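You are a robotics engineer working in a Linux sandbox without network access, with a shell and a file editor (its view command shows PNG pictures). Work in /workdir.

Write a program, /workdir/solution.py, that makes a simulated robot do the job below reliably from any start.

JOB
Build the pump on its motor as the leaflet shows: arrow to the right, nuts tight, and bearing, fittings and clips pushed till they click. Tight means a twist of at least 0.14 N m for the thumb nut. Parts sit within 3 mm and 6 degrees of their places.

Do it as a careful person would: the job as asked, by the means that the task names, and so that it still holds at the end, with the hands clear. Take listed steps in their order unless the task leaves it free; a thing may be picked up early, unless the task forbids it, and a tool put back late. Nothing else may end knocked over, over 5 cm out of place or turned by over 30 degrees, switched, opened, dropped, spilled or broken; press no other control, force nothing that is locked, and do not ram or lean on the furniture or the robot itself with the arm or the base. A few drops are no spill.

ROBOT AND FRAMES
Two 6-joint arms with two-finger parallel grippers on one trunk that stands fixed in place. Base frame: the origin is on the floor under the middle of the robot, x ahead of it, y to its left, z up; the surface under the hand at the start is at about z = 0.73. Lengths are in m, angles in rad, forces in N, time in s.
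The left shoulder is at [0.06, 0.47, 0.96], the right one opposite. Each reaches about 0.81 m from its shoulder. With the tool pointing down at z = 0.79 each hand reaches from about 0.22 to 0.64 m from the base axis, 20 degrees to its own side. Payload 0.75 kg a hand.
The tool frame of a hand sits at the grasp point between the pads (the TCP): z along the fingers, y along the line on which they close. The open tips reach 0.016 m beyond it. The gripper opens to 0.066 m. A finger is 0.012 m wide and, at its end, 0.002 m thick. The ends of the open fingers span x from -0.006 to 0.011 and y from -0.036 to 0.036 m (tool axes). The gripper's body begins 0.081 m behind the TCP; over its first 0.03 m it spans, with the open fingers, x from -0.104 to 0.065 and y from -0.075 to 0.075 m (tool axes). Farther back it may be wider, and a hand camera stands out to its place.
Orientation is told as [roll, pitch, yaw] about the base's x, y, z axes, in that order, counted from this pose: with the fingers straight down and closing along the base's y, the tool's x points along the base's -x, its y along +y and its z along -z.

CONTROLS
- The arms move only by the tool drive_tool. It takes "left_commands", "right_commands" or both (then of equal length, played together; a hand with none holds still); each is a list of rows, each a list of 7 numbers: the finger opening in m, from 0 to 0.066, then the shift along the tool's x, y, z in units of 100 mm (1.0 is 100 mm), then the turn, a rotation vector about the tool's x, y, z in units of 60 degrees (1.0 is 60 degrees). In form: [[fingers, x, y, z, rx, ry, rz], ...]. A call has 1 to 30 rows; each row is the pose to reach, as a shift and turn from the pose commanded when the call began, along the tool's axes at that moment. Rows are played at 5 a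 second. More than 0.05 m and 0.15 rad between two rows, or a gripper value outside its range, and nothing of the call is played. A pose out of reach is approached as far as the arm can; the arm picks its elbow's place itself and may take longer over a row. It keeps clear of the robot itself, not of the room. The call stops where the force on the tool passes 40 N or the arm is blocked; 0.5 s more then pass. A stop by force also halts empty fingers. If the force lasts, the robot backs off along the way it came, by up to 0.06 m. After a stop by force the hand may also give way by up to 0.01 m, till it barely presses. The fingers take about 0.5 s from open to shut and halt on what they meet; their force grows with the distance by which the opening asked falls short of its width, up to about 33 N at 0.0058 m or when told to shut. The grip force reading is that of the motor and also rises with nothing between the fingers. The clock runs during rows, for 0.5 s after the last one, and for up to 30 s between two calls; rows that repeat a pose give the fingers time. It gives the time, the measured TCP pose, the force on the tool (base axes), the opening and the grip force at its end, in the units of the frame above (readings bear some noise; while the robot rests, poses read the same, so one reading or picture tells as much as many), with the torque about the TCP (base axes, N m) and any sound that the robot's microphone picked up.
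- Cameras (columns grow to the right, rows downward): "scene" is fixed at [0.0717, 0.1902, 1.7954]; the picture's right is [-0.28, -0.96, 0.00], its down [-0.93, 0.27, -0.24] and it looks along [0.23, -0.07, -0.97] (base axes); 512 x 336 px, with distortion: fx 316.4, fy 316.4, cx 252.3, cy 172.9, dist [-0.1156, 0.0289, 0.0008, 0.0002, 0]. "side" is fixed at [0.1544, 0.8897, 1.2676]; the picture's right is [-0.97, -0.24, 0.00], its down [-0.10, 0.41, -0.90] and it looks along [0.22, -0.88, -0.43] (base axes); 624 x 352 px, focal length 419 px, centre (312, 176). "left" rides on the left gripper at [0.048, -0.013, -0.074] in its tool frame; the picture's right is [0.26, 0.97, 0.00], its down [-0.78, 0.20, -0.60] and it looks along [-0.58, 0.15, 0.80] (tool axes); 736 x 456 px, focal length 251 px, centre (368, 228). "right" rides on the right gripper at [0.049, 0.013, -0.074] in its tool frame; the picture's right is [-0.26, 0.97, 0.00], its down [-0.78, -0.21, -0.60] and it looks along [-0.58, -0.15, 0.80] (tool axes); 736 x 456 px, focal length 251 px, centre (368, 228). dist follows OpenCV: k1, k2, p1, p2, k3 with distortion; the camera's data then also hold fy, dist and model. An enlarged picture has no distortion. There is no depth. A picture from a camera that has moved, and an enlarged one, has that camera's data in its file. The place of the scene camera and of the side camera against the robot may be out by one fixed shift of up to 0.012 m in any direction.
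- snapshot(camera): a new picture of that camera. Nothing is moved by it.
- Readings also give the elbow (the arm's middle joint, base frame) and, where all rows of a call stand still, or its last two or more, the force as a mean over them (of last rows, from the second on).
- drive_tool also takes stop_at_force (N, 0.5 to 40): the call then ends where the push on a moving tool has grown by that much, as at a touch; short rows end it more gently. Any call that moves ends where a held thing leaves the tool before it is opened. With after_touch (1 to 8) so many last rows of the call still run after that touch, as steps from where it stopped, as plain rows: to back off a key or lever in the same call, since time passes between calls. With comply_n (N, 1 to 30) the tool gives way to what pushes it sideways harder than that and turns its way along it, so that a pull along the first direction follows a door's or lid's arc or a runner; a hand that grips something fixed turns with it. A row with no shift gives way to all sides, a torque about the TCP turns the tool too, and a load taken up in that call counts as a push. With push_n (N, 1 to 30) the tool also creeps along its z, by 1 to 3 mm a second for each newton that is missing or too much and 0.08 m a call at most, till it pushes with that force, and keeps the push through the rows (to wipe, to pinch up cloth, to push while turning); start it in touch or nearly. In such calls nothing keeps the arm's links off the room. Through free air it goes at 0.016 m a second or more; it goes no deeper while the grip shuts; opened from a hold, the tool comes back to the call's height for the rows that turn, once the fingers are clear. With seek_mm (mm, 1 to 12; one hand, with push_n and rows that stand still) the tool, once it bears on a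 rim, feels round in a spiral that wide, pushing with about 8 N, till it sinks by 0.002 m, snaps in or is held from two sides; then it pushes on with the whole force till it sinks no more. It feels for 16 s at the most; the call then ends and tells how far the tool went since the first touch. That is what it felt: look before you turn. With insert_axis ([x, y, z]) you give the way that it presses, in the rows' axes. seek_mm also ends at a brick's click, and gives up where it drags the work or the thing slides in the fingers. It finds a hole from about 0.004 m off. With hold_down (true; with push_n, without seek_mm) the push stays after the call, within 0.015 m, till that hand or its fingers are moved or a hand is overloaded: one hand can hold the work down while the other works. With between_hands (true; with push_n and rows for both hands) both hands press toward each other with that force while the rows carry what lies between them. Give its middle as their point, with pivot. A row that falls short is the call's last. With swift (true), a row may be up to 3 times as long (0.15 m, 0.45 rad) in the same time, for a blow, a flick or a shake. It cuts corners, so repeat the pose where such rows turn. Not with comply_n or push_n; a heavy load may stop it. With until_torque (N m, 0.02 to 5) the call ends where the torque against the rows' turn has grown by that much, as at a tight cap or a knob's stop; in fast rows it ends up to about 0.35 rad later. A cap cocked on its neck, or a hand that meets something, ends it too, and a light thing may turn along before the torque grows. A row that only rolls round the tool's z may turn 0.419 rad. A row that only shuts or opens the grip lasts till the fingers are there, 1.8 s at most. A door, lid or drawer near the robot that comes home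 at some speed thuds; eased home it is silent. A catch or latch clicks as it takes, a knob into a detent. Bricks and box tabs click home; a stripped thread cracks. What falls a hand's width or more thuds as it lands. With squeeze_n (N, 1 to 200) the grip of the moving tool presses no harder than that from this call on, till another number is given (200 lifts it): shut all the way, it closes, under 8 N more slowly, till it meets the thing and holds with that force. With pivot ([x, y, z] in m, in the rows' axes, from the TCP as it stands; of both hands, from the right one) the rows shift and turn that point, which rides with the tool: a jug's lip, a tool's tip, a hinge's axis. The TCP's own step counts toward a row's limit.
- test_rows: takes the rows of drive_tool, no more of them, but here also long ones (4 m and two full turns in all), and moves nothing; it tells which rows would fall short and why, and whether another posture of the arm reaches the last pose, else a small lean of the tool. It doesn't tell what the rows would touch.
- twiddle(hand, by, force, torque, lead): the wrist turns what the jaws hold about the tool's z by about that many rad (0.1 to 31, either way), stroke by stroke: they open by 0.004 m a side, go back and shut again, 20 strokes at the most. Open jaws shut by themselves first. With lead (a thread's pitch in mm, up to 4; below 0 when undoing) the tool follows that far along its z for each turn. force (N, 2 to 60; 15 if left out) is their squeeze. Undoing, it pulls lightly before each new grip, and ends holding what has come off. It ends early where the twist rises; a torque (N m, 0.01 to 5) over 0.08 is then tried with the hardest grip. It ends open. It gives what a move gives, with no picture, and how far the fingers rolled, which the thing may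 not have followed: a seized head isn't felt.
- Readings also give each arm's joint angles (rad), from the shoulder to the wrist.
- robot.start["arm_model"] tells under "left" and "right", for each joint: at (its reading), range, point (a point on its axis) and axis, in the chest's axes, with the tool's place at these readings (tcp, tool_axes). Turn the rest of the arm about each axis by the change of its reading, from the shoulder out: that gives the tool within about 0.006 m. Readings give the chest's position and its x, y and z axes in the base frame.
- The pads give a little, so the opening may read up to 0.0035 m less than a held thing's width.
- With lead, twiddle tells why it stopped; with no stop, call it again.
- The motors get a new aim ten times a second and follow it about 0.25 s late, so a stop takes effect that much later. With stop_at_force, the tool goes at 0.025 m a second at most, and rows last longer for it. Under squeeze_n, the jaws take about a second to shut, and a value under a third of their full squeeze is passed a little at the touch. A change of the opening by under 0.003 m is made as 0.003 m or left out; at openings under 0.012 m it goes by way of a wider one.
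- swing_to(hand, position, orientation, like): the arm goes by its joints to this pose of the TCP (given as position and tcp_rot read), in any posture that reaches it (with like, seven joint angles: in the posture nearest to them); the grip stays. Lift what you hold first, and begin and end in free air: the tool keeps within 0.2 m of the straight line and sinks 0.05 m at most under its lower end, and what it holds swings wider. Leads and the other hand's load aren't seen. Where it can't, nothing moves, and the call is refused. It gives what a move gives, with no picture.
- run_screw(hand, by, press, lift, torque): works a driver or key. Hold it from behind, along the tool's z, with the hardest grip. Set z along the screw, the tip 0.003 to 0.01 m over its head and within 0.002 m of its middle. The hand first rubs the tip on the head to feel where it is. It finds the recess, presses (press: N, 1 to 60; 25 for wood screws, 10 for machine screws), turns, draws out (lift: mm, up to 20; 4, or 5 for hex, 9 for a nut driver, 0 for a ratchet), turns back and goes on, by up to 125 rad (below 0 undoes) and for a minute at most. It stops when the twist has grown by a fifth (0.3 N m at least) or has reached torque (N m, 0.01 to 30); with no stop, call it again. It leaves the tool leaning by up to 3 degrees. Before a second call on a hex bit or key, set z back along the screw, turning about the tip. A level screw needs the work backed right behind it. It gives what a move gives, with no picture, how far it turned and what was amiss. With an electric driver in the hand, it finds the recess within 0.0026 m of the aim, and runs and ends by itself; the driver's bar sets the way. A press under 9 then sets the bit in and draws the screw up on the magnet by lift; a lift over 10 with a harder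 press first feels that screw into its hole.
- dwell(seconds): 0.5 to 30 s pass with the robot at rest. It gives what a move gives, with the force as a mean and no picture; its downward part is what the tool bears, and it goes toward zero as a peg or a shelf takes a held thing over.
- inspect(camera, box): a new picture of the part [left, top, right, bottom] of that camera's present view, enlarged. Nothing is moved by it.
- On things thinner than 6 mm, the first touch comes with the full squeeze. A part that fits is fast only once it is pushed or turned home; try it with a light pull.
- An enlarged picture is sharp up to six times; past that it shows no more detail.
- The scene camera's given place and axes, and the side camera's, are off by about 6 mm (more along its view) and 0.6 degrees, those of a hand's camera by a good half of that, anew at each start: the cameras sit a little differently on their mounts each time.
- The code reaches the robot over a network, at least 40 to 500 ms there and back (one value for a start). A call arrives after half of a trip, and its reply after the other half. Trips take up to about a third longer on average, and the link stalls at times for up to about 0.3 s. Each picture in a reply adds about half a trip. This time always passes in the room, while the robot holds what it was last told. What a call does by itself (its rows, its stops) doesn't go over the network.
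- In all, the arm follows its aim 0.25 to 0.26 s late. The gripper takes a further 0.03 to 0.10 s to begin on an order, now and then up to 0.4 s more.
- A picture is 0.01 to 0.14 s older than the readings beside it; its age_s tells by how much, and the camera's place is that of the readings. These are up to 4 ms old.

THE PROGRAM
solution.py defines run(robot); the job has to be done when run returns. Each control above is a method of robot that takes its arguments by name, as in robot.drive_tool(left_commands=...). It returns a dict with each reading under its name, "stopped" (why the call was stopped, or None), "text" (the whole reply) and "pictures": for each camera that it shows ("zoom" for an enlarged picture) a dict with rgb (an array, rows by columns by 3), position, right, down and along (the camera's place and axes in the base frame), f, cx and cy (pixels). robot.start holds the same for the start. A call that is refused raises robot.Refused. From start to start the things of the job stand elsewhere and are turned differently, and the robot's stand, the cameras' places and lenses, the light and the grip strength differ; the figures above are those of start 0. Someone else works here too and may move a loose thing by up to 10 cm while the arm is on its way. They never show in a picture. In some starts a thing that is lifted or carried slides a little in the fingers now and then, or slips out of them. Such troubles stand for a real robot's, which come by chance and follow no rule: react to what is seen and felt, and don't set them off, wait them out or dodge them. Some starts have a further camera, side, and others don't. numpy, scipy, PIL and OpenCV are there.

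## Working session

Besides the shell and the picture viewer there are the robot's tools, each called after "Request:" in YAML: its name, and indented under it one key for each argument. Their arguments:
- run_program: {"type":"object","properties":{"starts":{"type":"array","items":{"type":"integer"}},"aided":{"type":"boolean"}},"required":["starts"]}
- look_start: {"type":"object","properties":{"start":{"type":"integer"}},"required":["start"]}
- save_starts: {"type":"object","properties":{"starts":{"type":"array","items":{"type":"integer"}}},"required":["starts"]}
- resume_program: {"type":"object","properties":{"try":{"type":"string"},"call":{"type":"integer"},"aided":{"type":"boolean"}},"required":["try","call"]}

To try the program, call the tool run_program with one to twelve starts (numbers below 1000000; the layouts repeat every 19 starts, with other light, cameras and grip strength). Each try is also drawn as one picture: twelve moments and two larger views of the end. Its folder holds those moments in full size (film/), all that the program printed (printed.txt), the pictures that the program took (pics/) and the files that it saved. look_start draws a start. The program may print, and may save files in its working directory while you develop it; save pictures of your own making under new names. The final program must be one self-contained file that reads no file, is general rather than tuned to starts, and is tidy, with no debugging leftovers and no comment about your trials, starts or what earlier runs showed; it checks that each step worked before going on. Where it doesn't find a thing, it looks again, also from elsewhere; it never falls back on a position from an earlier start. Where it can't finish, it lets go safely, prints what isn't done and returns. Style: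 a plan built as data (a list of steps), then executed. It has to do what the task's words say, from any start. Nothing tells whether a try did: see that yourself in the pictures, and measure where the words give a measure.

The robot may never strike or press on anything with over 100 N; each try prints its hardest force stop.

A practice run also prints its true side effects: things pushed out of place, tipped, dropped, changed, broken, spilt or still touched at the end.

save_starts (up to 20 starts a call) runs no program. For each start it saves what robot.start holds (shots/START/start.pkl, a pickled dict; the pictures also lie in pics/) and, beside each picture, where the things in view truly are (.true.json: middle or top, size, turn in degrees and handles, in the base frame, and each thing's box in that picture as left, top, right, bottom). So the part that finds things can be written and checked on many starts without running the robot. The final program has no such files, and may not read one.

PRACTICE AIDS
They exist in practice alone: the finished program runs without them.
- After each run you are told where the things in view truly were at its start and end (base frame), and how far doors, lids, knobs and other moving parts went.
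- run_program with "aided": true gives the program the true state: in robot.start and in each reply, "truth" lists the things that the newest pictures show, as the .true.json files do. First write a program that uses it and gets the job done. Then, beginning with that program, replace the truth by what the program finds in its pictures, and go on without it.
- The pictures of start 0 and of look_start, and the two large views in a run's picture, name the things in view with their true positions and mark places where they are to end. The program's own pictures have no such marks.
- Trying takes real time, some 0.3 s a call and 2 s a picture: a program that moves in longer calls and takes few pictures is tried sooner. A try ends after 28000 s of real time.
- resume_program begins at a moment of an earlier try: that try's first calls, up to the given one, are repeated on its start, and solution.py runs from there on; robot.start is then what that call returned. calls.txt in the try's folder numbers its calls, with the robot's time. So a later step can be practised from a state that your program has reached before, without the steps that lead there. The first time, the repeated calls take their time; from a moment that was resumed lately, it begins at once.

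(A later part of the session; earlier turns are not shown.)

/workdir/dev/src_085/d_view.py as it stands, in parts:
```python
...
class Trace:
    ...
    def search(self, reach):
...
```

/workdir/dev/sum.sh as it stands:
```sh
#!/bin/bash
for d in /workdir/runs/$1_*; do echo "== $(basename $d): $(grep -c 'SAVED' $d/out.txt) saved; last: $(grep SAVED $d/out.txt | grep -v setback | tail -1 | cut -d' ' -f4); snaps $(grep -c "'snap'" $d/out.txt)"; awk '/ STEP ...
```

Request:
run_program:
  starts: [65,66,67,68,69,70,71,72,73,74,75,76]
  aided: true

```text
start 65: the program ran to its end; ended at 2539 s after 1262 calls; force stops 0; side effects: none; picture: runs/085_start65/film.png
truly, at the start (base frame, m): bearing housing middle [0.502, 0.211, 0.741], turned -85.0 degrees; pump diaphragm middle [0.601, 0.399, 0.735], turned 150.0 degrees; valve plate middle [0.463, 0.605, 0.736], turned -119.0 degrees; valve cartridge middle [0.229, 0.205, 0.739], turned -25.0 degrees; valve cartridge middle [0.324, 0.195, 0.739], turned -153.0 degrees; valve cartridge middle [0.226, 0.069, 0.739], turned -95.0 degrees; valve cartridge middle [0.383, 0.206, 0.739], turned 11.0 degrees; pump cover middle [0.518, -0.034, 0.745], turned 111.0 degrees; drive bearing middle [0.292, 0.145, 0.737], turned -131.0 degrees; thumb nut middle [0.245, -0.001, 0.737], turned -39.0 degrees; thumb nut middle [0.32, 0.02, 0.737], turned 64.0 degrees; thumb nut middle [0.505, 0.035, 0.737], turned 164.0 degrees; thumb nut middle [0.438, -0.012, 0.737], turned 136.0 degrees; port fitting middle [0.434, 0.5, 0.742], turned 73.0 degrees; port clip middle [0.345, -0.115, 0.737], turned 164.0 degrees; port fitting middle [0.404, -0.213, 0.742], turned 53.0 degrees
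truly, at the end (base frame, m): bearing housing middle [0.41, 0.101, 0.833], turned -180.0 degrees; pump diaphragm middle [0.41, 0.1, 0.842], turned 90.0 degrees; valve plate middle [0.409, 0.101, 0.854], turned 90.0 degrees; valve cartridge middle [0.393, 0.101, 0.861], turned 48.0 degrees; valve cartridge middle [0.409, 0.117, 0.861], turned 168.0 degrees; valve cartridge middle [0.409, 0.085, 0.862], turned 82.0 degrees; valve cartridge middle [0.425, 0.101, 0.861], turned -70.0 degrees; pump cover middle [0.41, 0.101, 0.875], turned -90.0 degrees; drive bearing middle [0.41, 0.1, 0.829], turned -180.0 degrees; thumb nut middle [0.388, 0.078, 0.897], turned -137.0 degrees; thumb nut middle [0.432, 0.122, 0.897], turned -127.0 degrees; thumb nut middle [0.388, 0.122, 0.897], turned -170.0 degrees; thumb nut middle [0.432, 0.078, 0.897], turned 116.0 degrees; port fitting middle [0.41, 0.044, 0.874], turned 0.0 degrees; port clip middle [0.41, 0.061, 0.882], turned 90.0 degrees; port fitting middle [0.409, 0.158, 0.874], turned -180.0 degrees

start 66: the program ran to its end; ended at 2195 s after 1252 calls; force stops 0; side effects: none; picture: runs/085_start66/film.png
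truly, at the start (base frame, m): bearing housing middle [0.221, 0.098, 0.741], turned -17.0 degrees; pump diaphragm middle [0.228, 0.446, 0.735], turned 13.0 degrees; valve plate middle [0.432, 0.555, 0.736], turned 174.0 degrees; valve cartridge middle [0.266, 0.203, 0.739], turned -81.0 degrees; valve cartridge middle [0.605, 0.031, 0.739], turned 162.0 degrees; valve cartridge middle [0.515, 0.425, 0.739], turned -116.0 degrees; valve cartridge middle [0.607, 0.197, 0.739], turned -50.0 degrees; pump cover middle [0.496, 0.277, 0.745], turned -149.0 degrees; drive bearing middle [0.413, 0.249, 0.737], turned -43.0 degrees; thumb nut middle [0.455, 0.008, 0.737], turned 9.0 degrees; thumb nut middle [0.301, -0.059, 0.737], turned 158.0 degrees; thumb nut middle [0.358, 0.004, 0.737], turned -80.0 degrees; thumb nut middle [0.372, -0.13, 0.737], turned -168.0 degrees; port fitting middle [0.449, 0.408, 0.742], turned 55.0 degrees; port clip middle [0.538, -0.061, 0.737], turned -86.0 degrees; port fitting middle [0.328, -0.199, 0.742], turned 102.0 degrees
truly, at the end (base frame, m): bearing housing middle [0.411, 0.099, 0.833], turned 90.0 degrees; pump diaphragm middle [0.41, 0.101, 0.842], turned 90.0 degrees; valve plate middle [0.41, 0.1, 0.854], turned 90.0 degrees; valve cartridge middle [0.394, 0.1, 0.861], turned 137.0 degrees; valve cartridge middle [0.426, 0.1, 0.861], turned -130.0 degrees; pump cover middle [0.411, 0.099, 0.875], turned -90.0 degrees; drive bearing middle [0.41, 0.1, 0.829], turned -29.0 degrees; thumb nut middle [0.432, 0.078, 0.897], turned 19.0 degrees; thumb nut middle [0.432, 0.122, 0.897], turned -10.0 degrees; thumb nut middle [0.388, 0.078, 0.897], turned 50.0 degrees; thumb nut middle [0.388, 0.122, 0.897], turned -1.0 degrees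; port fitting middle [0.411, 0.042, 0.874], turned 0.0 degrees; port clip middle [0.41, 0.14, 0.882], turned 90.0 degrees; port fitting middle [0.41, 0.157, 0.874], turned -180.0 degrees; port clip middle [0.411, 0.059, 0.882], turned 90.0 degrees; pump parts board middle [0.34, 0.37, 0.737], turned -90.0 degrees

start 67: the program ran to its end; ended at 2830 s after 1394 calls; force stops 0; side effects: none; picture: runs/085_start67/film.png
truly, at the start (base frame, m): bearing housing middle [0.274, -0.134, 0.741], turned 130.0 degrees; pump diaphragm middle [0.229, 0.002, 0.735], turned 109.0 degrees; valve plate middle [0.252, 0.141, 0.736], turned -171.0 degrees; valve cartridge middle [0.332, -0.036, 0.739], turned 115.0 degrees; valve cartridge middle [0.372, 0.173, 0.748], turned -128.0 degrees; valve cartridge middle [0.325, 0.248, 0.739], turned -153.0 degrees; valve cartridge middle [0.437, 0.018, 0.739], turned -16.0 degrees; pump cover middle [0.249, -0.469, 0.745], turned 113.0 degrees; drive bearing middle [0.35, 0.051, 0.737], turned -155.0 degrees; thumb nut middle [0.326, -0.25, 0.737], turned 81.0 degrees; thumb nut middle [0.357, -0.198, 0.737], turned -82.0 degrees; thumb nut middle [0.525, -0.197, 0.737], turned 83.0 degrees; thumb nut middle [0.281, -0.27, 0.737], turned 79.0 degrees; port fitting middle [0.488, 0.339, 0.742], turned 125.0 degrees; port clip middle [0.344, -0.341, 0.737], turned -20.0 degrees; port fitting middle [0.337, -0.412, 0.742], turned 80.0 degrees
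truly, at the end (base frame, m): bearing housing middle [0.411, -0.099, 0.833], turned 90.0 degrees; pump diaphragm middle [0.41, -0.1, 0.842], turned -90.0 degrees; valve plate middle [0.41, -0.099, 0.854], turned -90.0 degrees; valve cartridge middle [0.426, -0.1, 0.861], turned -151.0 degrees; pump cover middle [0.41, -0.101, 0.875], turned -90.0 degrees; drive bearing middle [0.41, -0.1, 0.829], turned -2.0 degrees; thumb nut middle [0.388, -0.078, 0.897], turned 153.0 degrees; thumb nut middle [0.388, -0.122, 0.897], turned 25.0 degrees; thumb nut middle [0.432, -0.078, 0.897], turned -129.0 degrees; thumb nut middle [0.432, -0.122, 0.897], turned 146.0 degrees; port fitting middle [0.41, -0.044, 0.874], turned 180.0 degrees; port clip middle [0.41, -0.141, 0.882], turned -90.0 degrees; port fitting middle [0.41, -0.158, 0.874], turned 0.0 degrees; port clip middle [0.41, -0.061, 0.882], turned -90.0 degrees

start 68: the program ran to its end; ended at 2348 s after 1325 calls; force stops 0; side effects: none; picture: runs/085_start68/film.png
truly, at the start (base frame, m): bearing housing middle [0.502, -0.242, 0.741], turned -98.0 degrees; pump diaphragm middle [0.245, 0.285, 0.735], turned -115.0 degrees; valve plate middle [0.531, 0.155, 0.736], turned -127.0 degrees; valve cartridge middle [0.414, 0.291, 0.739], turned -50.0 degrees; valve cartridge middle [0.244, 0.218, 0.739], turned -176.0 degrees; valve cartridge middle [0.213, -0.066, 0.739], turned 131.0 degrees; valve cartridge middle [0.506, 0.047, 0.739], turned -27.0 degrees; pump cover middle [0.54, -0.055, 0.745], turned -114.0 degrees; drive bearing middle [0.323, 0.014, 0.737], turned 126.0 degrees; thumb nut middle [0.321, -0.215, 0.737], turned -83.0 degrees; thumb nut middle [0.351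, -0.258, 0.737], turned -177.0 degrees; thumb nut middle [0.322, -0.099, 0.737], turned 110.0 degrees; thumb nut middle [0.502, -0.322, 0.737], turned 14.0 degrees; port fitting middle [0.472, 0.34, 0.742], turned 53.0 degrees; port clip middle [0.409, -0.324, 0.737], turned 87.0 degrees; port fitting middle [0.264, -0.386, 0.742], turned 78.0 degrees
truly, at the end (base frame, m): bearing housing middle [0.411, -0.1, 0.833], turned 0.0 degrees; pump diaphragm middle [0.411, -0.099, 0.842], turned -180.0 degrees; valve plate middle [0.411, -0.099, 0.854], turned 90.0 degrees; valve cartridge middle [0.41, -0.116, 0.862], turned 167.0 degrees; valve cartridge middle [0.394, -0.1, 0.861], turned -87.0 degrees; valve cartridge middle [0.411, -0.083, 0.861], turned -64.0 degrees; pump cover middle [0.409, -0.099, 0.875], turned -90.0 degrees; drive bearing middle [0.41, -0.1, 0.829], turned -122.0 degrees; thumb nut middle [0.388, -0.122, 0.897], turned 15.0 degrees; thumb nut middle [0.388, -0.078, 0.897], turned -71.0 degrees; thumb nut middle [0.432, -0.122, 0.897], turned 0.0 degrees; thumb nut middle [0.432, -0.078, 0.897], turned 112.0 degrees; port fitting middle [0.409, -0.042, 0.874], turned 180.0 degrees; port clip middle [0.409, -0.139, 0.882], turned -90.0 degrees; port fitting middle [0.409, -0.156, 0.874], turned 0.0 degrees; port clip middle [0.409, -0.059, 0.882], turned 90.0 degrees

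start 69: the program ran to its end; ended at 2398 s after 1246 calls; force stops 0; side effects: none; picture: runs/085_start69/film.png
truly, at the start (base frame, m): bearing housing middle [0.333, 0.129, 0.741], turned 177.0 degrees; pump diaphragm middle [0.654, 0.439, 0.735], turned 61.0 degrees; valve plate middle [0.33, 0.612, 0.736], turned 161.0 degrees; valve cartridge middle [0.374, 0.346, 0.736], turned -31.0 degrees; valve cartridge middle [0.475, 0.292, 0.739], turned 48.0 degrees; valve cartridge middle [0.359, 0.194, 0.739], turned 121.0 degrees; valve cartridge middle [0.555, 0.097, 0.739], turned 148.0 degrees; pump cover middle [0.514, 0.022, 0.745], turned 42.0 degrees; drive bearing middle [0.306, 0.251, 0.737], turned 70.0 degrees; thumb nut middle [0.297, -0.047, 0.737], turned 63.0 degrees; thumb nut middle [0.273, 0.072, 0.737], turned 15.0 degrees; thumb nut middle [0.373, 0.027, 0.737], turned 51.0 degrees; thumb nut middle [0.459, -0.093, 0.737], turned 175.0 degrees; port fitting middle [0.435, 0.587, 0.742], turned 127.0 degrees; port clip middle [0.4, -0.06, 0.737], turned -172.0 degrees; port fitting middle [0.324, -0.11, 0.742], turned 92.0 degrees
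truly, at the end (base frame, m): bearing housing middle [0.46, 0.151, 0.833], turned 180.0 degrees; pump diaphragm middle [0.459, 0.15, 0.842], turned 180.0 degrees; valve plate middle [0.46, 0.15, 0.854], turned 180.0 degrees; valve cartridge middle [0.46, 0.134, 0.861], turned -176.0 degrees; valve cartridge middle [0.476, 0.15, 0.861], turned -16.0 degrees; valve cartridge middle [0.444, 0.15, 0.861], turned -53.0 degrees; pump cover middle [0.459, 0.151, 0.875], turned -90.0 degrees; drive bearing middle [0.46, 0.15, 0.829], turned 28.0 degrees; thumb nut middle [0.482, 0.172, 0.897], turned -112.0 degrees; thumb nut middle [0.438, 0.172, 0.897], turned -93.0 degrees; thumb nut middle [0.438, 0.128, 0.897], turned -137.0 degrees; thumb nut middle [0.482, 0.128, 0.897], turned -91.0 degrees; port fitting middle [0.459, 0.094, 0.874], turned 0.0 degrees; port clip middle [0.459, 0.191, 0.882], turned -90.0 degrees; port fitting middle [0.459, 0.208, 0.874], turned 0.0 degrees; port clip middle [0.459, 0.111, 0.882], turned -90.0 degrees

start 70: the program ran to its end; ended at 2774 s after 1521 calls; force stops 0; side effects: none; picture: runs/085_start70/film.png
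truly, at the start (base frame, m): bearing housing middle [0.632, 0.327, 0.741], turned -45.0 degrees; pump diaphragm middle [0.279, 0.244, 0.735], turned -49.0 degrees; valve plate middle [0.273, 0.027, 0.736], turned -64.0 degrees; valve cartridge middle [0.276, 0.129, 0.739], turned 122.0 degrees; valve cartridge middle [0.512, 0.075, 0.739], turned -25.0 degrees; valve cartridge middle [0.29, 0.336, 0.739], turned 147.0 degrees; valve cartridge middle [0.516, -0.14, 0.739], turned 62.0 degrees; pump cover middle [0.503, -0.305, 0.745], turned 110.0 degrees; drive bearing middle [0.329, -0.082, 0.737], turned -29.0 degrees; thumb nut middle [0.241, -0.104, 0.737], turned 72.0 degrees; thumb nut middle [0.243, -0.166, 0.737], turned -151.0 degrees; thumb nut middle [0.361, -0.139, 0.737], turned -168.0 degrees; thumb nut middle [0.387, -0.224, 0.737], turned -130.0 degrees; port fitting middle [0.469, 0.383, 0.742], turned 104.0 degrees; port clip middle [0.513, -0.189, 0.737], turned 169.0 degrees; port fitting middle [0.31, -0.329, 0.742], turned 125.0 degrees
truly, at the end (base frame, m): bearing housing middle [0.46, -0.05, 0.833], turned -180.0 degrees; pump diaphragm middle [0.461, -0.05, 0.842], turned 0.0 degrees; valve plate middle [0.46, -0.05, 0.854], turned -90.0 degrees; valve cartridge middle [0.46, -0.066, 0.861], turned -86.0 degrees; pump cover middle [0.459, -0.051, 0.875], turned -90.0 degrees; drive bearing middle [0.46, -0.05, 0.829], turned -63.0 degrees; thumb nut middle [0.438, -0.028, 0.897], turned 58.0 degrees; thumb nut middle [0.482, -0.072, 0.897], turned 104.0 degrees; thumb nut middle [0.482, -0.028, 0.897], turned 141.0 degrees; thumb nut middle [0.438, -0.072, 0.897], turned -79.0 degrees; port fitting middle [0.459, 0.006, 0.874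], turned -180.0 degrees; port clip middle [0.459, -0.011, 0.882], turned 90.0 degrees; port fitting middle [0.46, -0.108, 0.874], turned 0.0 degrees; port clip middle [0.459, -0.091, 0.882], turned -90.0 degrees; pump parts board middle [0.39, 0.22, 0.737], turned -90.0 degrees

start 71: the program ran to its end; ended at 2441 s after 1247 calls; force stops 0; side effects: none; picture: runs/085_start71/film.png
truly, at the start (base frame, m): bearing housing middle [0.304, 0.292, 0.741], turned 95.0 degrees; pump diaphragm middle [0.48, 0.481, 0.735], turned 15.0 degrees; valve plate middle [0.243, 0.58, 0.736], turned 82.0 degrees; valve cartridge middle [0.368, 0.295, 0.739], turned -27.0 degrees; valve cartridge middle [0.224, 0.369, 0.739], turned 4.0 degrees; valve cartridge middle [0.32, 0.218, 0.739], turned 101.0 degrees; valve cartridge middle [0.327, 0.142, 0.739], turned -161.0 degrees; pump cover middle [0.557, 0.022, 0.745], turned -175.0 degrees; drive bearing middle [0.232, 0.484, 0.737], turned -19.0 degrees; thumb nut middle [0.273, 0.124, 0.737], turned -36.0 degrees; thumb nut middle [0.245, -0.003, 0.737], turned 169.0 degrees; thumb nut middle [0.391, 0.104, 0.737], turned 130.0 degrees; thumb nut middle [0.442, 0.09, 0.737], turned 34.0 degrees; port fitting middle [0.353, 0.62, 0.742], turned 88.0 degrees; port clip middle [0.445, 0.027, 0.737], turned 93.0 degrees; port fitting middle [0.395, -0.123, 0.742], turned 92.0 degrees
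truly, at the end (base frame, m): bearing housing middle [0.41, 0.201, 0.833], turned 0.0 degrees; pump diaphragm middle [0.41, 0.201, 0.842], turned -90.0 degrees; valve plate middle [0.41, 0.2, 0.854], turned -90.0 degrees; valve cartridge middle [0.411, 0.216, 0.862], turned 72.0 degrees; valve cartridge middle [0.41, 0.184, 0.861], turned 69.0 degrees; valve cartridge middle [0.426, 0.2, 0.862], turned 123.0 degrees; pump cover middle [0.409, 0.201, 0.875], turned -90.0 degrees; thumb nut middle [0.388, 0.222, 0.897], turned -160.0 degrees; thumb nut middle [0.432, 0.222, 0.897], turned 42.0 degrees; thumb nut middle [0.432, 0.178, 0.897], turned -112.0 degrees; thumb nut middle [0.388, 0.178, 0.897], turned 109.0 degrees; port fitting middle [0.409, 0.144, 0.874], turned 0.0 degrees; port clip middle [0.409, 0.241, 0.882], turned 90.0 degrees; port fitting middle [0.41, 0.258, 0.874], turned -2.0 degrees; port clip middle [0.409, 0.161, 0.882], turned 90.0 degrees; pump parts board middle [0.34, 0.47, 0.737], turned -90.0 degrees

start 72: the program ran to its end; ended at 804 s after 501 calls; force stops 0; side effects: none; picture: runs/085_start72/film.png
truly, at the start (base frame, m): bearing housing middle [0.333, -0.119, 0.741], turned 80.0 degrees; pump diaphragm middle [0.654, -0.39, 0.735], turned -88.0 degrees; valve plate middle [0.667, 0.196, 0.736], turned 155.0 degrees; valve cartridge middle [0.36, -0.024, 0.739], turned -173.0 degrees; valve cartridge middle [0.544, -0.166, 0.749], turned 5.0 degrees; valve cartridge middle [0.441, -0.101, 0.739], turned -62.0 degrees; valve cartridge middle [0.324, 0.156, 0.739], turned -132.0 degrees; pump cover middle [0.391, -0.562, 0.745], turned -124.0 degrees; drive bearing middle [0.302, -0.048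, 0.737], turned 118.0 degrees; thumb nut middle [0.36, -0.259, 0.737], turned 48.0 degrees; thumb nut middle [0.326, -0.385, 0.737], turned 95.0 degrees; thumb nut middle [0.613, -0.307, 0.737], turned 62.0 degrees; thumb nut middle [0.551, -0.357, 0.737], turned -125.0 degrees; port fitting middle [0.437, 0.215, 0.742], turned 90.0 degrees; port clip middle [0.5, -0.374, 0.737], turned -22.0 degrees; port fitting middle [0.407, -0.379, 0.742], turned 115.0 degrees
truly, at the end (base frame, m): bearing housing middle [0.511, -0.201, 0.833], turned 90.0 degrees; pump diaphragm middle [0.509, -0.201, 0.842], turned 0.0 degrees; valve plate middle [0.51, -0.2, 0.854], turned 90.0 degrees; valve cartridge middle [0.526, -0.2, 0.862], turned -129.0 degrees; valve cartridge middle [0.601, -0.176, 0.736], turned 109.0 degrees; valve cartridge middle [0.51, -0.184, 0.861], turned -92.0 degrees; valve cartridge middle [0.51, -0.216, 0.861], turned -176.0 degrees; pump cover middle [0.391, -0.562, 0.745], turned -124.0 degrees; drive bearing middle [0.51, -0.2, 0.829], turned 118.0 degrees; thumb nut middle [0.36, -0.259, 0.737], turned 48.0 degrees; thumb nut middle [0.326, -0.385, 0.737], turned 95.0 degrees; thumb nut middle [0.613, -0.307, 0.737], turned 62.0 degrees; thumb nut middle [0.551, -0.357, 0.737], turned -125.0 degrees; port fitting middle [0.437, 0.215, 0.742], turned 90.0 degrees; port clip middle [0.5, -0.374, 0.737], turned -22.0 degrees; port fitting middle [0.407, -0.379, 0.742], turned 115.0 degrees

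start 73: the program ran to its end; ended at 2586 s after 1327 calls; force stops 0; side effects: none; picture: runs/085_start73/film.png
truly, at the start (base frame, m): bearing housing middle [0.263, -0.192, 0.741], turned 71.0 degrees; pump diaphragm middle [0.554, -0.069, 0.735], turned 20.0 degrees; valve plate middle [0.456, 0.103, 0.736], turned -26.0 degrees; valve cartridge middle [0.239, -0.025, 0.739], turned 85.0 degrees; valve cartridge middle [0.315, 0.063, 0.739], turned -177.0 degrees; valve cartridge middle [0.285, -0.028, 0.739], turned 27.0 degrees; valve cartridge middle [0.419, -0.045, 0.749], turned -116.0 degrees; pump cover middle [0.502, -0.27, 0.745], turned -114.0 degrees; drive bearing middle [0.229, 0.113, 0.737], turned 173.0 degrees; thumb nut middle [0.284, -0.078, 0.737], turned 173.0 degrees; thumb nut middle [0.352, -0.214, 0.737], turned 75.0 degrees; thumb nut middle [0.419, -0.228, 0.737], turned -148.0 degrees; thumb nut middle [0.397, -0.305, 0.737], turned -162.0 degrees; port fitting middle [0.347, 0.321, 0.742], turned 99.0 degrees; port clip middle [0.344, -0.417, 0.737], turned 18.0 degrees; port fitting middle [0.304, -0.285, 0.742], turned 112.0 degrees
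truly, at the end (base frame, m): bearing housing middle [0.41, -0.1, 0.833], turned 2.0 degrees; pump diaphragm middle [0.41, -0.1, 0.842], turned 91.0 degrees; valve plate middle [0.41, -0.101, 0.854], turned 0.0 degrees; valve cartridge middle [0.41, -0.117, 0.861], turned -41.0 degrees; valve cartridge middle [0.426, -0.101, 0.862], turned -128.0 degrees; valve cartridge middle [0.41, -0.085, 0.862], turned -68.0 degrees; pump cover middle [0.409, -0.1, 0.875], turned -90.0 degrees; drive bearing middle [0.41, -0.1, 0.829], turned -57.0 degrees; thumb nut middle [0.432, -0.078, 0.897], turned -28.0 degrees; thumb nut middle [0.388, -0.078, 0.897], turned -158.0 degrees; thumb nut middle [0.388, -0.122, 0.897], turned -26.0 degrees; thumb nut middle [0.432, -0.122, 0.897], turned -60.0 degrees; port fitting middle [0.409, -0.043, 0.874], turned 180.0 degrees; port clip middle [0.409, -0.14, 0.882], turned -90.0 degrees; port fitting middle [0.409, -0.157, 0.874], turned 0.0 degrees; port clip middle [0.409, -0.06, 0.882], turned -90.0 degrees

start 74: the program ran to its end; ended at 2804 s after 1588 calls; force stops 0; side effects: none; picture: runs/085_start74/film.png
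truly, at the start (base frame, m): bearing housing middle [0.581, -0.155, 0.741], turned 170.0 degrees; pump diaphragm middle [0.299, 0.334, 0.735], turned 120.0 degrees; valve plate middle [0.553, 0.077, 0.736], turned 82.0 degrees; valve cartridge middle [0.47, 0.24, 0.739], turned 64.0 degrees; valve cartridge middle [0.394, 0.077, 0.739], turned -9.0 degrees; valve cartridge middle [0.492, 0.086, 0.739], turned 97.0 degrees; valve cartridge middle [0.318, -0.079, 0.739], turned 119.0 degrees; pump cover middle [0.271, -0.382, 0.745], turned 177.0 degrees; drive bearing middle [0.445, 0.08, 0.737], turned -175.0 degrees; thumb nut middle [0.437, -0.212, 0.737], turned 60.0 degrees; thumb nut middle [0.384, -0.225, 0.737], turned 74.0 degrees; thumb nut middle [0.376, -0.133, 0.737], turned 59.0 degrees; thumb nut middle [0.358, -0.069, 0.737], turned -6.0 degrees; port fitting middle [0.519, 0.207, 0.742], turned 69.0 degrees; port clip middle [0.537, -0.242, 0.737], turned -93.0 degrees; port fitting middle [0.297, -0.277, 0.742], turned 128.0 degrees
truly, at the end (base frame, m): bearing housing middle [0.46, -0.051, 0.833], turned -90.0 degrees; pump diaphragm middle [0.46, -0.05, 0.842], turned -180.0 degrees; valve plate middle [0.46, -0.049, 0.854], turned 0.0 degrees; valve cartridge middle [0.444, -0.049, 0.861], turned -105.0 degrees; valve cartridge middle [0.476, -0.049, 0.861], turned 52.0 degrees; valve cartridge middle [0.46, -0.065, 0.861], turned 29.0 degrees; pump cover middle [0.46, -0.049, 0.875], turned -90.0 degrees; drive bearing middle [0.46, -0.05, 0.829], turned -84.0 degrees; thumb nut middle [0.438, -0.028, 0.897], turned -173.0 degrees; thumb nut middle [0.482, -0.072, 0.897], turned 93.0 degrees; thumb nut middle [0.438, -0.072, 0.897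], turned 137.0 degrees; thumb nut middle [0.482, -0.028, 0.897], turned 141.0 degrees; port fitting middle [0.461, 0.008, 0.874], turned 0.0 degrees; port clip middle [0.461, -0.009, 0.882], turned 88.0 degrees; port fitting middle [0.46, -0.106, 0.874], turned 0.0 degrees; port clip middle [0.46, -0.089, 0.882], turned -90.0 degrees

start 75: the program ran to its end; ended at 2308 s after 1293 calls; force stops 0; side effects: none; picture: runs/085_start75/film.png
truly, at the start (base frame, m): bearing housing middle [0.248, 0.319, 0.741], turned -86.0 degrees; pump diaphragm middle [0.255, 0.008, 0.735], turned 161.0 degrees; valve plate middle [0.541, 0.284, 0.736], turned 135.0 degrees; valve cartridge middle [0.276, 0.155, 0.739], turned -161.0 degrees; valve cartridge middle [0.428, 0.265, 0.739], turned -166.0 degrees; valve cartridge middle [0.459, 0.244, 0.739], turned -35.0 degrees; valve cartridge middle [0.432, -0.189, 0.739], turned 121.0 degrees; pump cover middle [0.572, -0.054, 0.745], turned 31.0 degrees; drive bearing middle [0.333, 0.023, 0.737], turned 112.0 degrees; thumb nut middle [0.401, -0.282, 0.737], turned 154.0 degrees; thumb nut middle [0.445, -0.246, 0.737], turned -180.0 degrees; thumb nut middle [0.563, -0.126, 0.737], turned -24.0 degrees; thumb nut middle [0.338, -0.257, 0.737], turned -103.0 degrees; port fitting middle [0.426, 0.342, 0.742], turned 78.0 degrees; port clip middle [0.488, -0.351, 0.747], turned -93.0 degrees; port fitting middle [0.305, -0.338, 0.742], turned 98.0 degrees
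truly, at the end (base frame, m): bearing housing middle [0.41, -0.1, 0.833], turned 0.0 degrees; pump diaphragm middle [0.41, -0.1, 0.842], turned 90.0 degrees; valve plate middle [0.411, -0.099, 0.854], turned 0.0 degrees; valve cartridge middle [0.411, -0.083, 0.861], turned 98.0 degrees; valve cartridge middle [0.427, -0.1, 0.862], turned -179.0 degrees; pump cover middle [0.41, -0.099, 0.875], turned -90.0 degrees; drive bearing middle [0.41, -0.1, 0.829], turned 28.0 degrees; thumb nut middle [0.388, -0.078, 0.897], turned -86.0 degrees; thumb nut middle [0.388, -0.122, 0.897], turned 59.0 degrees; thumb nut middle [0.432, -0.078, 0.897], turned 111.0 degrees; thumb nut middle [0.432, -0.122, 0.897], turned -79.0 degrees; port fitting middle [0.41, -0.042, 0.874], turned -180.0 degrees; port clip middle [0.411, -0.139, 0.882], turned -89.0 degrees; port fitting middle [0.411, -0.156, 0.874], turned 0.0 degrees; port clip middle [0.41, -0.059, 0.882], turned -89.0 degrees; pump parts board middle [0.34, 0.17, 0.737], turned -90.0 degrees

start 76: the program ran to its end; ended at 3000 s after 1728 calls; force stops 0; side effects: none; picture: runs/085_start76/film.png
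truly, at the start (base frame, m): bearing housing middle [0.259, 0.318, 0.741], turned -129.0 degrees; pump diaphragm middle [0.614, 0.382, 0.735], turned 68.0 degrees; valve plate middle [0.376, 0.145, 0.736], turned -18.0 degrees; valve cartridge middle [0.248, 0.166, 0.739], turned -177.0 degrees; valve cartridge middle [0.295, 0.192, 0.739], turned 119.0 degrees; valve cartridge middle [0.541, 0.153, 0.739], turned 93.0 degrees; valve cartridge middle [0.386, -0.007, 0.736], turned -105.0 degrees; pump cover middle [0.27, -0.081, 0.745], turned -123.0 degrees; drive bearing middle [0.349, -0.015, 0.737], turned 174.0 degrees; thumb nut middle [0.363, -0.102, 0.737], turned 104.0 degrees; thumb nut middle [0.344, -0.186, 0.737], turned 27.0 degrees; thumb nut middle [0.477, -0.168, 0.737], turned -171.0 degrees; thumb nut middle [0.41, -0.11, 0.737], turned 145.0 degrees; port fitting middle [0.505, 0.257, 0.742], turned 76.0 degrees; port clip middle [0.561, -0.21, 0.737], turned 168.0 degrees; port fitting middle [0.311, -0.244, 0.742], turned 54.0 degrees
truly, at the end (base frame, m): bearing housing middle [0.461, -0.001, 0.833], turned -90.0 degrees; pump diaphragm middle [0.461, -0.001, 0.842], turned 90.0 degrees; valve plate middle [0.461, 0.0, 0.854], turned -90.0 degrees; valve cartridge middle [0.46, -0.016, 0.861], turned 1.0 degrees; valve cartridge middle [0.461, 0.016, 0.861], turned 39.0 degrees; valve cartridge middle [0.477, 0.0, 0.862], turned 100.0 degrees; valve cartridge middle [0.445, 0.0, 0.861], turned -11.0 degrees; pump cover middle [0.461, -0.001, 0.875], turned -90.0 degrees; drive bearing middle [0.46, 0.0, 0.829], turned -116.0 degrees; thumb nut middle [0.482, 0.022, 0.897], turned -174.0 degrees; thumb nut middle [0.482, -0.022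, 0.897], turned -27.0 degrees; thumb nut middle [0.438, -0.022, 0.897], turned -90.0 degrees; thumb nut middle [0.438, 0.022, 0.897], turned 129.0 degrees; port fitting middle [0.461, 0.057, 0.874], turned 0.0 degrees; port clip middle [0.461, 0.04, 0.882], turned 90.0 degrees; port fitting middle [0.46, -0.058, 0.874], turned 0.0 degrees
```

```bash
cd /workdir && dev/sum.sh 085 | cut -c1-220; awk '/SAVED cartridge_3/{f=1} f{print}' runs/085_start72/out.txt | grep -v "mark\|   J\|scan\|   \[" | cut -c1-170 | head -90
```

```text
== 085_start65: 25 saved; last: clip_2; snaps 5
 <> [101 171s] EXTRA clip [ 387.35 -108.34 734.1 ]
 <> [101 171s] EXTRA holder [340.66 373.25 733.97]
== 085_start66: 25 saved; last: clip_2; snaps 5
 <> [112 175s] EXTRA cartridge [606.97 20.76 737.91]
 <> [112 175s] EXTRA holder [345.61 367.41 734.63]
== 085_start67: 28 saved; last: clip_2; snaps 5
 <> [116 207s] EXTRA clip [ 472.14 -320.36 736.86]
 <> [116 207s] EXTRA holder [383.54 156.19 733.4 ]
 <bearing > [123 224s] SETBACK the bearing isn't where it was
 <diaphragm > [278 504s] SETBACK the diaphragm can't be made out in the fingers
 <diaphragm > [302 556s] SETBACK the diaphragm isn't seen in its place
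== 085_start68: 26 saved; last: clip_2; snaps 5
 <> [118 194s] EXTRA holder [340.34 174.18 734.56]
 <> [118 194s] EXTRA clip [ 428.62 -480. 732.22]
 <diaphragm > [222 362s] ROBOT drive_tool stopped in row 3 (right hand): the held thing left the tool; the commanded pose is now the measured one []
 <clip 1 > [1160 2467s] ROBOT drive_tool stopped in row 20 (right hand): the held thing left the tool; the commanded pose is now the measured one []
 <clip 1 > [1160 2467s] SETBACK the right arm was stopped on its way
== 085_start69: 26 saved; last: clip_2; snaps 5
 <> [137 231s] EXTRA clip [ 562.18 -183.32 743.59]
 <> [137 231s] EXTRA holder [412.54 416.15 736.18]
 <bearing > [149 250s] SETBACK the bearing isn't where it was
== 085_start70: 27 saved; last: clip_2; snaps 5
 <> [128 225s] EXTRA clip [ 521.51 -415.97 736.21]
 <> [128 225s] EXTRA holder [391.34 219.63 739.12]
 <diaphragm > [224 400s] SETBACK the diaphragm can't be made out in the fingers
 <thumb nut 2> [1206 2467s] ROBOT drive_tool stopped in row 5 (right hand): the held thing left the tool; the commanded pose is now the measured one []
 <clip 1 > [1375 2839s] SETBACK the clip has been moved
== 085_start71: 26 saved; last: clip_2; snaps 5
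 <> [103 173s] EXTRA clip [346.71 54.55 735.75]
 <> [103 173s] EXTRA holder [335.31 477.28 735.39]
 <diaphragm > [174 308s] SETBACK the diaphragm isn't where it was
== 085_start72: 13 saved; last: cartridge_3; snaps 1
 <> [125 211s] EXTRA clip [ 575.07 -494.04 732.65]
 <> [125 211s] EXTRA holder [441.44 73.32 734.88]
 <bearing > [145 243s] ROBOT drive_tool stopped in row 6 (right hand): the held thing left the tool; the commanded pose is now the measured one []
 <bearing > [145 243s] SETBACK the right arm was stopped on its way
 <cartridge 4 > [478 888s] SETBACK the cartridge isn't in the fingers
 <cartridge 4 > [489 905s] SETBACK there is no way to take the cartridge
 <cartridge 4 > [494 912s] SETBACK there is no way to take the cartridge
 <cartridge 4 > [498 919s] SETBACK there is no way to take the cartridge
 <cartridge 4 > [499 920s] FAILED there is no way to take the cartridge
== 085_start73: 27 saved; last: clip_2; snaps 5
 <> [116 202s] EXTRA holder [342.79 173.93 733.99]
 <> [116 202s] EXTRA clip [ 482.38 -519.33 734.45]
 <cover > [507 984s] SETBACK the cover has been moved
 <clip 2 > [1254 2812s] ROBOT drive_tool stopped in row 9 (right hand): the held thing left the tool; the commanded pose is now the measured one []
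 <clip 2 > [1254 2812s] SETBACK the right arm was stopped on its way
== 085_start74: 27 saved; last: clip_2; snaps 5
 <> [121 219s] EXTRA clip [ 502.05 -372.96 734.12]
 <> [121 219s] EXTRA holder [395.73 220.27 734.61]
 <cartridge 4 > [460 839s] SETBACK the cartridge 4 can't be made out in the fingers
 <clip 1 > [1404 2846s] ROBOT drive_tool stopped in row 19 (right hand): the held thing left the tool; the commanded pose is now the measured one [('heard', 'thud')]
 <clip 1 > [1404 2846s] SETBACK the right arm was stopped on its way
== 085_start75: 26 saved; last: clip_2; snaps 5
 <> [112 189s] EXTRA clip [ 431.78 -402.59 735.81]
 <> [112 189s] EXTRA holder [339.38 173.5 733.64]
 <thumb nut 4> [880 1806s] ROBOT drive_tool stopped in row 6 (right hand): the held thing left the tool; the commanded pose is now the measured one []
 <thumb nut 4> [880 1806s] SETBACK the right arm was stopped on its way
== 085_start76: 29 saved; last: clip_2; snaps 5
 <> [122 213s] MISSING valve cartridge [ 0.39 -0.01 0.74]
 <> [122 213s] EXTRA clip [ 456.68 -249.84 734.72]
 <> [122 213s] EXTRA holder [388.95 272.87 734.14]
 <diaphragm > [210 366s] SETBACK the diaphragm has slid off a finger
 <diaphragm > [234 398s] ROBOT drive_tool stopped in row 3 (left hand): the held thing left the tool; the commanded pose is now the measured one []
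 <diaphragm > [260 442s] SETBACK the diaphragm has been moved
 <diaphragm > [285 482s] SETBACK the diaphragm can't be held over its place
 <thumb nut 3> [1350 2533s] ROBOT drive_tool stopped in row 4 (left hand): the held thing left the tool; the commanded pose is now the measured one []
 <thumb nut 3> [1404 2709s] ROBOT drive_tool stopped in row 5 (left hand): the held thing left the tool; the commanded pose is now the measured one []
 <thumb nut 3> [1421 2749s] SETBACK the thumb nut 3 doesn't get tight
[458 833s] SAVED cartridge_3 call 458 clock None
[458 833s] STEP cartridge 4
[458 854s] LEG cartridge right 49 True 0.0 [ 542.39 -165.51  746.95] 0.005
[462 869s] patch [ 604.45 -269.75  738.  ] 610 [ 0.4  -0.06] ['bearing', 'cartridge', 'cartridge', 'cartridge']
[463 870s] cartridge 306 s=0.32 z=0.9 n=38 [ 600.89 -264.93  734.52]
[463 870s] patch [ 609.3  -280.63  738.  ] 273 [ 0.43 -0.04] ['cartridge', 'cartridge', 'cartridge']
[464 871s] cartridge 307 s=0.32 z=1.2 n=40 [ 596.85 -297.91  738.03]
[464 871s] patch [ 598.71 -256.87  738.  ] 290 [ 0.34 -0.09] ['cartridge', 'cartridge', 'cartridge']
[465 872s] cartridge 308 s=0.36 z=1.2 n=35 [ 582.25 -268.67  735.4 ]
[465 872s] patch [ 604.36 -226.77  738.  ] 192 [ 0.38 -0.11] ['cartridge', 'cartridge', 'cartridge']
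[466 873s] cartridge 309 s=0.19 z=0.7 n=106 [ 602.42 -229.57  736.58]
[466 873s] patch [ 585.53 -231.44  738.  ] 62 [ 0.46 -0.09] []
[467 874s] sight 310 s=0.68 z=0.9 n=98 [ 542.65 -164.72  739.19]
[469 876s] sight 311 s=0.64 z=0.9 n=100 [ 542.1  -164.86  739.37]
[469 876s]    miss [ 0.31  0.23 25.49]
[471 878s] sight 312 s=0.46 z=0.5 n=112 [ 542.91 -164.65  740.26]
[471 878s]    miss [-1.8  -1.4   2.43]
[473 881s] sight 313 s=0.39 z=0.6 n=106 [ 542.75 -164.01  740.25]
[473 881s]    miss [-3.15 -1.41  1.41]
[475 883s] sight 314 s=0.52 z=0.6 n=88 [ 543.01 -164.97  739.68]
[475 883s]    miss [-1.99 -1.13  3.16]
[476 884s]    grip 0.0
[476 885s]    SIDESTEP [0.   0.01 0.03] [4.25 4.25 4.36 3.67 3.43 3.52] [ 6.32 11.56 11.57 10.07  8.65  7.82]
[478 888s] SETBACK the cartridge isn't in the fingers
[479 889s] zoom 315 setback
[479 889s] SAVED setback2 call 479 clock None
[483 896s] patch [ 707.81 -121.73  738.  ] 444 [-0.11  0.17] ['bearing', 'fitting']
[484 897s] bearing 317 s=0.48 z=1.7 n=30 [ 730.89 -129.28  731.59]
[484 897s] patch [707.62 -92.89 738.  ] 219 [-0.12  0.18] ['bearing']
[485 899s] bearing 318 s=0.25 z=1.3 n=80 [723.62 -87.29 731.42]
[485 899s] patch [ 708.   -152.25  738.  ] 176 [-0.11  0.16] []
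[487 901s] patch [ 598.34 -176.89  738.  ] 442 [0.52 0.03] ['cartridge', 'cartridge', 'cartridge']
[488 902s] cartridge 320 s=0.70 z=0.6 n=60 [ 592.97 -179.61  733.97]
[488 902s] patch [ 559.29 -473.62  738.  ] 247 [-0.21  0.41] ['bearing']
[489 903s] bearing 321 s=0.25 z=1.4 n=186 [ 575.17 -482.78  732.06]
[489 905s] SETBACK there is no way to take the cartridge
[490 906s] zoom 322 setback
[490 906s] SAVED setback3 call 490 clock None
[492 909s] patch [ 599.23 -176.69  738.  ] 441 [0.52 0.03] ['cartridge', 'cartridge', 'cartridge']
[493 910s] cartridge 324 s=0.70 z=0.6 n=59 [ 593.06 -179.35  734.18]
[493 910s] patch [ 559.9  -472.96  738.  ] 251 [-0.21  0.42] ['bearing']
[494 910s] bearing 325 s=0.28 z=1.3 n=226 [ 574.26 -476.57  732.73]
[494 912s] SETBACK there is no way to take the cartridge
[495 913s] zoom 326 setback
[495 913s] SAVED setback4 call 495 clock None
[497 916s] patch [ 599.87 -174.24  738.  ] 364 [0.58 0.02] ['cartridge', 'cartridge', 'cartridge']
[498 917s] cartridge 328 s=0.72 z=0.7 n=71 [ 593.75 -178.59  733.81]
[498 919s] SETBACK there is no way to take the cartridge
[499 920s] zoom 329 setback
[499 920s] SAVED setback5 call 499 clock None
[499 920s] FAILED there is no way to take the cartridge
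[501 924s] zoom 330 end
```

```bash
cd /workdir && python3 - <<'E'
import glob,re,numpy as np
rows=[]
for f in sorted(glob.glob('runs/08[45]_*/out.txt')+glob.glob('runs/079_*/out.txt')):
    last=None;leg=None
    for l in open(f):
        if ' LEG ' in l: leg=l.split('LEG')[1].strip()[:40]; last=None
        m=re.search(r'\]    miss \[(.*)\]',l)
        if m: last=np.array(m.group(1).split(),float)
        if ']    grip' in l and last is not None: rows.append((np.hypot(last[0],last[2]),abs(last[1]),f[5:16],leg,last,l.split()[-1])); last=None
print(len(rows)); a=np.array([r[:2] for r in rows]); print(np.quantile(a,[.5,.9,.99],axis=0))
for r in sorted(rows,key=lambda r:-r[0])[:10]: print(r[2:])
E
grep "miss\|grip\|held" runs/084_start53/out.txt; sed -n 1,64p src/f_kin.py
```

```text
487
[[0.91438504 0.58      ]
 [1.52628152 1.56      ]
 [3.1743868  1.9914    ]]
('079_start64', 'bearing housing right 30 True 0.18 [451.', array([3.59, 1.37, 1.06]), '0.0573')
('085_start72', 'cartridge right 49 True 0.0 [ 542.39 -16', array([-1.99, -1.13,  3.16]), '0.0')
('085_start73', 'diaphragm right 15 True 1.98 [555.51 -68', array([-1.55, -0.19, -3.36]), '0.0563')
('085_start72', 'diaphragm right 7 True 0.5 [ 651.42 -390', array([-2.37, -0.35, -2.59]), '0.0563')
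('079_start55', 'cartridge left 15 [[ 0.    0.    1.  ]', array([ 2.28, -1.18,  2.56]), '0.0104')
('079_start58', 'diaphragm right 15 True 2.22 [428.1   29', array([2.89, 0.25, 1.21]), '0.0566')
('085_start67', 'cartridge right 38 True 1.46 [365.76 170', array([-2.92,  0.22, -0.17]), '0.0107')
('085_start67', 'diaphragm right 15 True 0.79 [222.2   -0', array([-2.53,  0.83,  1.33]), '0.0562')
('079_start55', 'cartridge right 15 True 0.03 [303.24  -1', array([-2.39,  0.57,  0.79]), '0.0104')
('085_start65', 'thumb nut right 38 True 0.57 [438.01  -8', array([-0.88,  1.22,  2.17]), '0.0181')
[451 38s]    miss [-2.01  2.03 22.91]
[453 40s]    miss [-1.16 -0.95  3.17]
[455 42s]    miss [-0.66 -1.27  2.33]
[457 44s]    miss [-1.02 -1.36  1.33]
[458 45s]    grip 0.0107
[461 51s]    held [ 0.11  4.78 -1.04  1.5  -0.95 -1.46] [-0.91  3.38  0.27  1.65 -0.98 -1.6 ]
# ---------------------------------------------------------------- arm geometry

JOINTS = [0, 1, 3, 4, 5, 6]
FINGERS_DOWN = np.diag([-1.0, 1.0, -1.0])


class Linkage:
    """Waist, shoulder, elbow and a spherical wrist, from the robot's own account of them."""

    def __init__(self, model, chest):
        self.zero, self.limits, points, axes = (np.array(model[key], float)[JOINTS]
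                                                for key in ("at", "range", "point", "axis"))
        self.points, self.axes = points + chest, unit(axes)
        tool_axes = Rotation.from_matrix(np.transpose(model["tool_axes"])).as_matrix()
        self.tool = frame(tool_axes, np.add(model["tcp"], chest))
        straight_wrist = self.zero * (1, 1, 1, 0, 0, 0)
        self.tool, self.points, self.axes = self.forward(straight_wrist)
        self.zero = straight_wrist
        self.shoulder = self.points[1]
        self.upper, self.fore = self.points[2] - self.shoulder, self.points[4] - self.points[2]
        self.length = norm(self.upper) + norm(self.fore)
        self.wrist_in_tool = apply(inv(self.tool), self.points[4])

    def forward(self, angles):
        """The tool's pose, and a point and the direction of each joint's axis."""
        chain, points, axes = np.eye(4), [], []
        for point, axis, angle in zip(self.points, self.axes, angles - self.zero):
            points.append(apply(chain, point))
            axes.append(chain[:3, :3] @ axis)
            spin = rot(axis * angle)
            chain = chain @ frame(spin, point - spin @ point)
        return chain @ self.tool, np.array(points), np.array(axes)

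    def jacobian(self, angles):
        tool, points, axes = self.forward(angles)
        return np.hstack([np.cross(axes, tool[:3, 3] - points), axes]).T

    def slack(self, poses):
        """How much farther the wrist could go from the shoulder."""
        wrist = poses[..., :3, :3] @ self.wrist_in_tool + poses[..., :3, 3]
        return self.length - np.linalg.norm(wrist - self.shoulder, axis=-1)

    def solve(self, poses):
        """Joint angles for each pose, with the elbow up; not a number where it is out of reach."""
        def about(axis, a, b):
            return np.arctan2(np.cross(a, b) @ axis, (a * b).sum(axis=-1) - (a @ axis) * (b @ axis))

        def spin(axis, angle):
            cross, angle = cross_matrix(axis), np.asarray(angle)[..., None, None]
            return np.eye(3) + np.sin(angle) * cross + (1 - np.cos(angle)) * (cross @ cross)
        reach = poses[..., :3, :3] @ self.wrist_in_tool + poses[..., :3, 3] - self.shoulder
        cosine = ((reach ** 2).sum(axis=-1) - self.upper @ self.upper - self.fore @ self.fore) / (
            2 * norm(self.upper) * norm(self.fore))
        waist_axis, pitch_axis, elbow_axis, roll_axis, bend_axis, spin_axis = self.axes
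        elbow = np.arccos(np.where(np.abs(cosine) < 1, cosine, np.nan)) - about(elbow_axis, self.upper, self.fore)
        waist = about(waist_axis, self.upper + self.fore, reach)
        pitch = about(pitch_axis, self.upper + spin(elbow_axis, elbow) @ self.fore,
                      (spin(waist_axis, -waist) @ reach[..., None])[..., 0])
        arm = spin(waist_axis, waist) @ spin(pitch_axis, pitch) @ spin(elbow_axis, elbow)
        basis = np.column_stack([roll_axis, bend_axis, np.cross(roll_axis, bend_axis)])
        rest = basis.T @ np.swapaxes(arm, -1, -2) @ poses[..., :3, :3] @ self.tool[:3, :3].T @ basis
        wrist = (np.arctan2(rest[..., 1, 0], -rest[..., 2, 0]), np.arccos(np.clip(rest[..., 0, 0], -1, 1)),
                 np.arctan2(rest[..., 0, 1], rest[..., 0, 2]) * np.sign(spin_axis @ roll_axis))
        return self.zero + np.stack([waist, pitch, elbow, *wrist], axis=-1)
```

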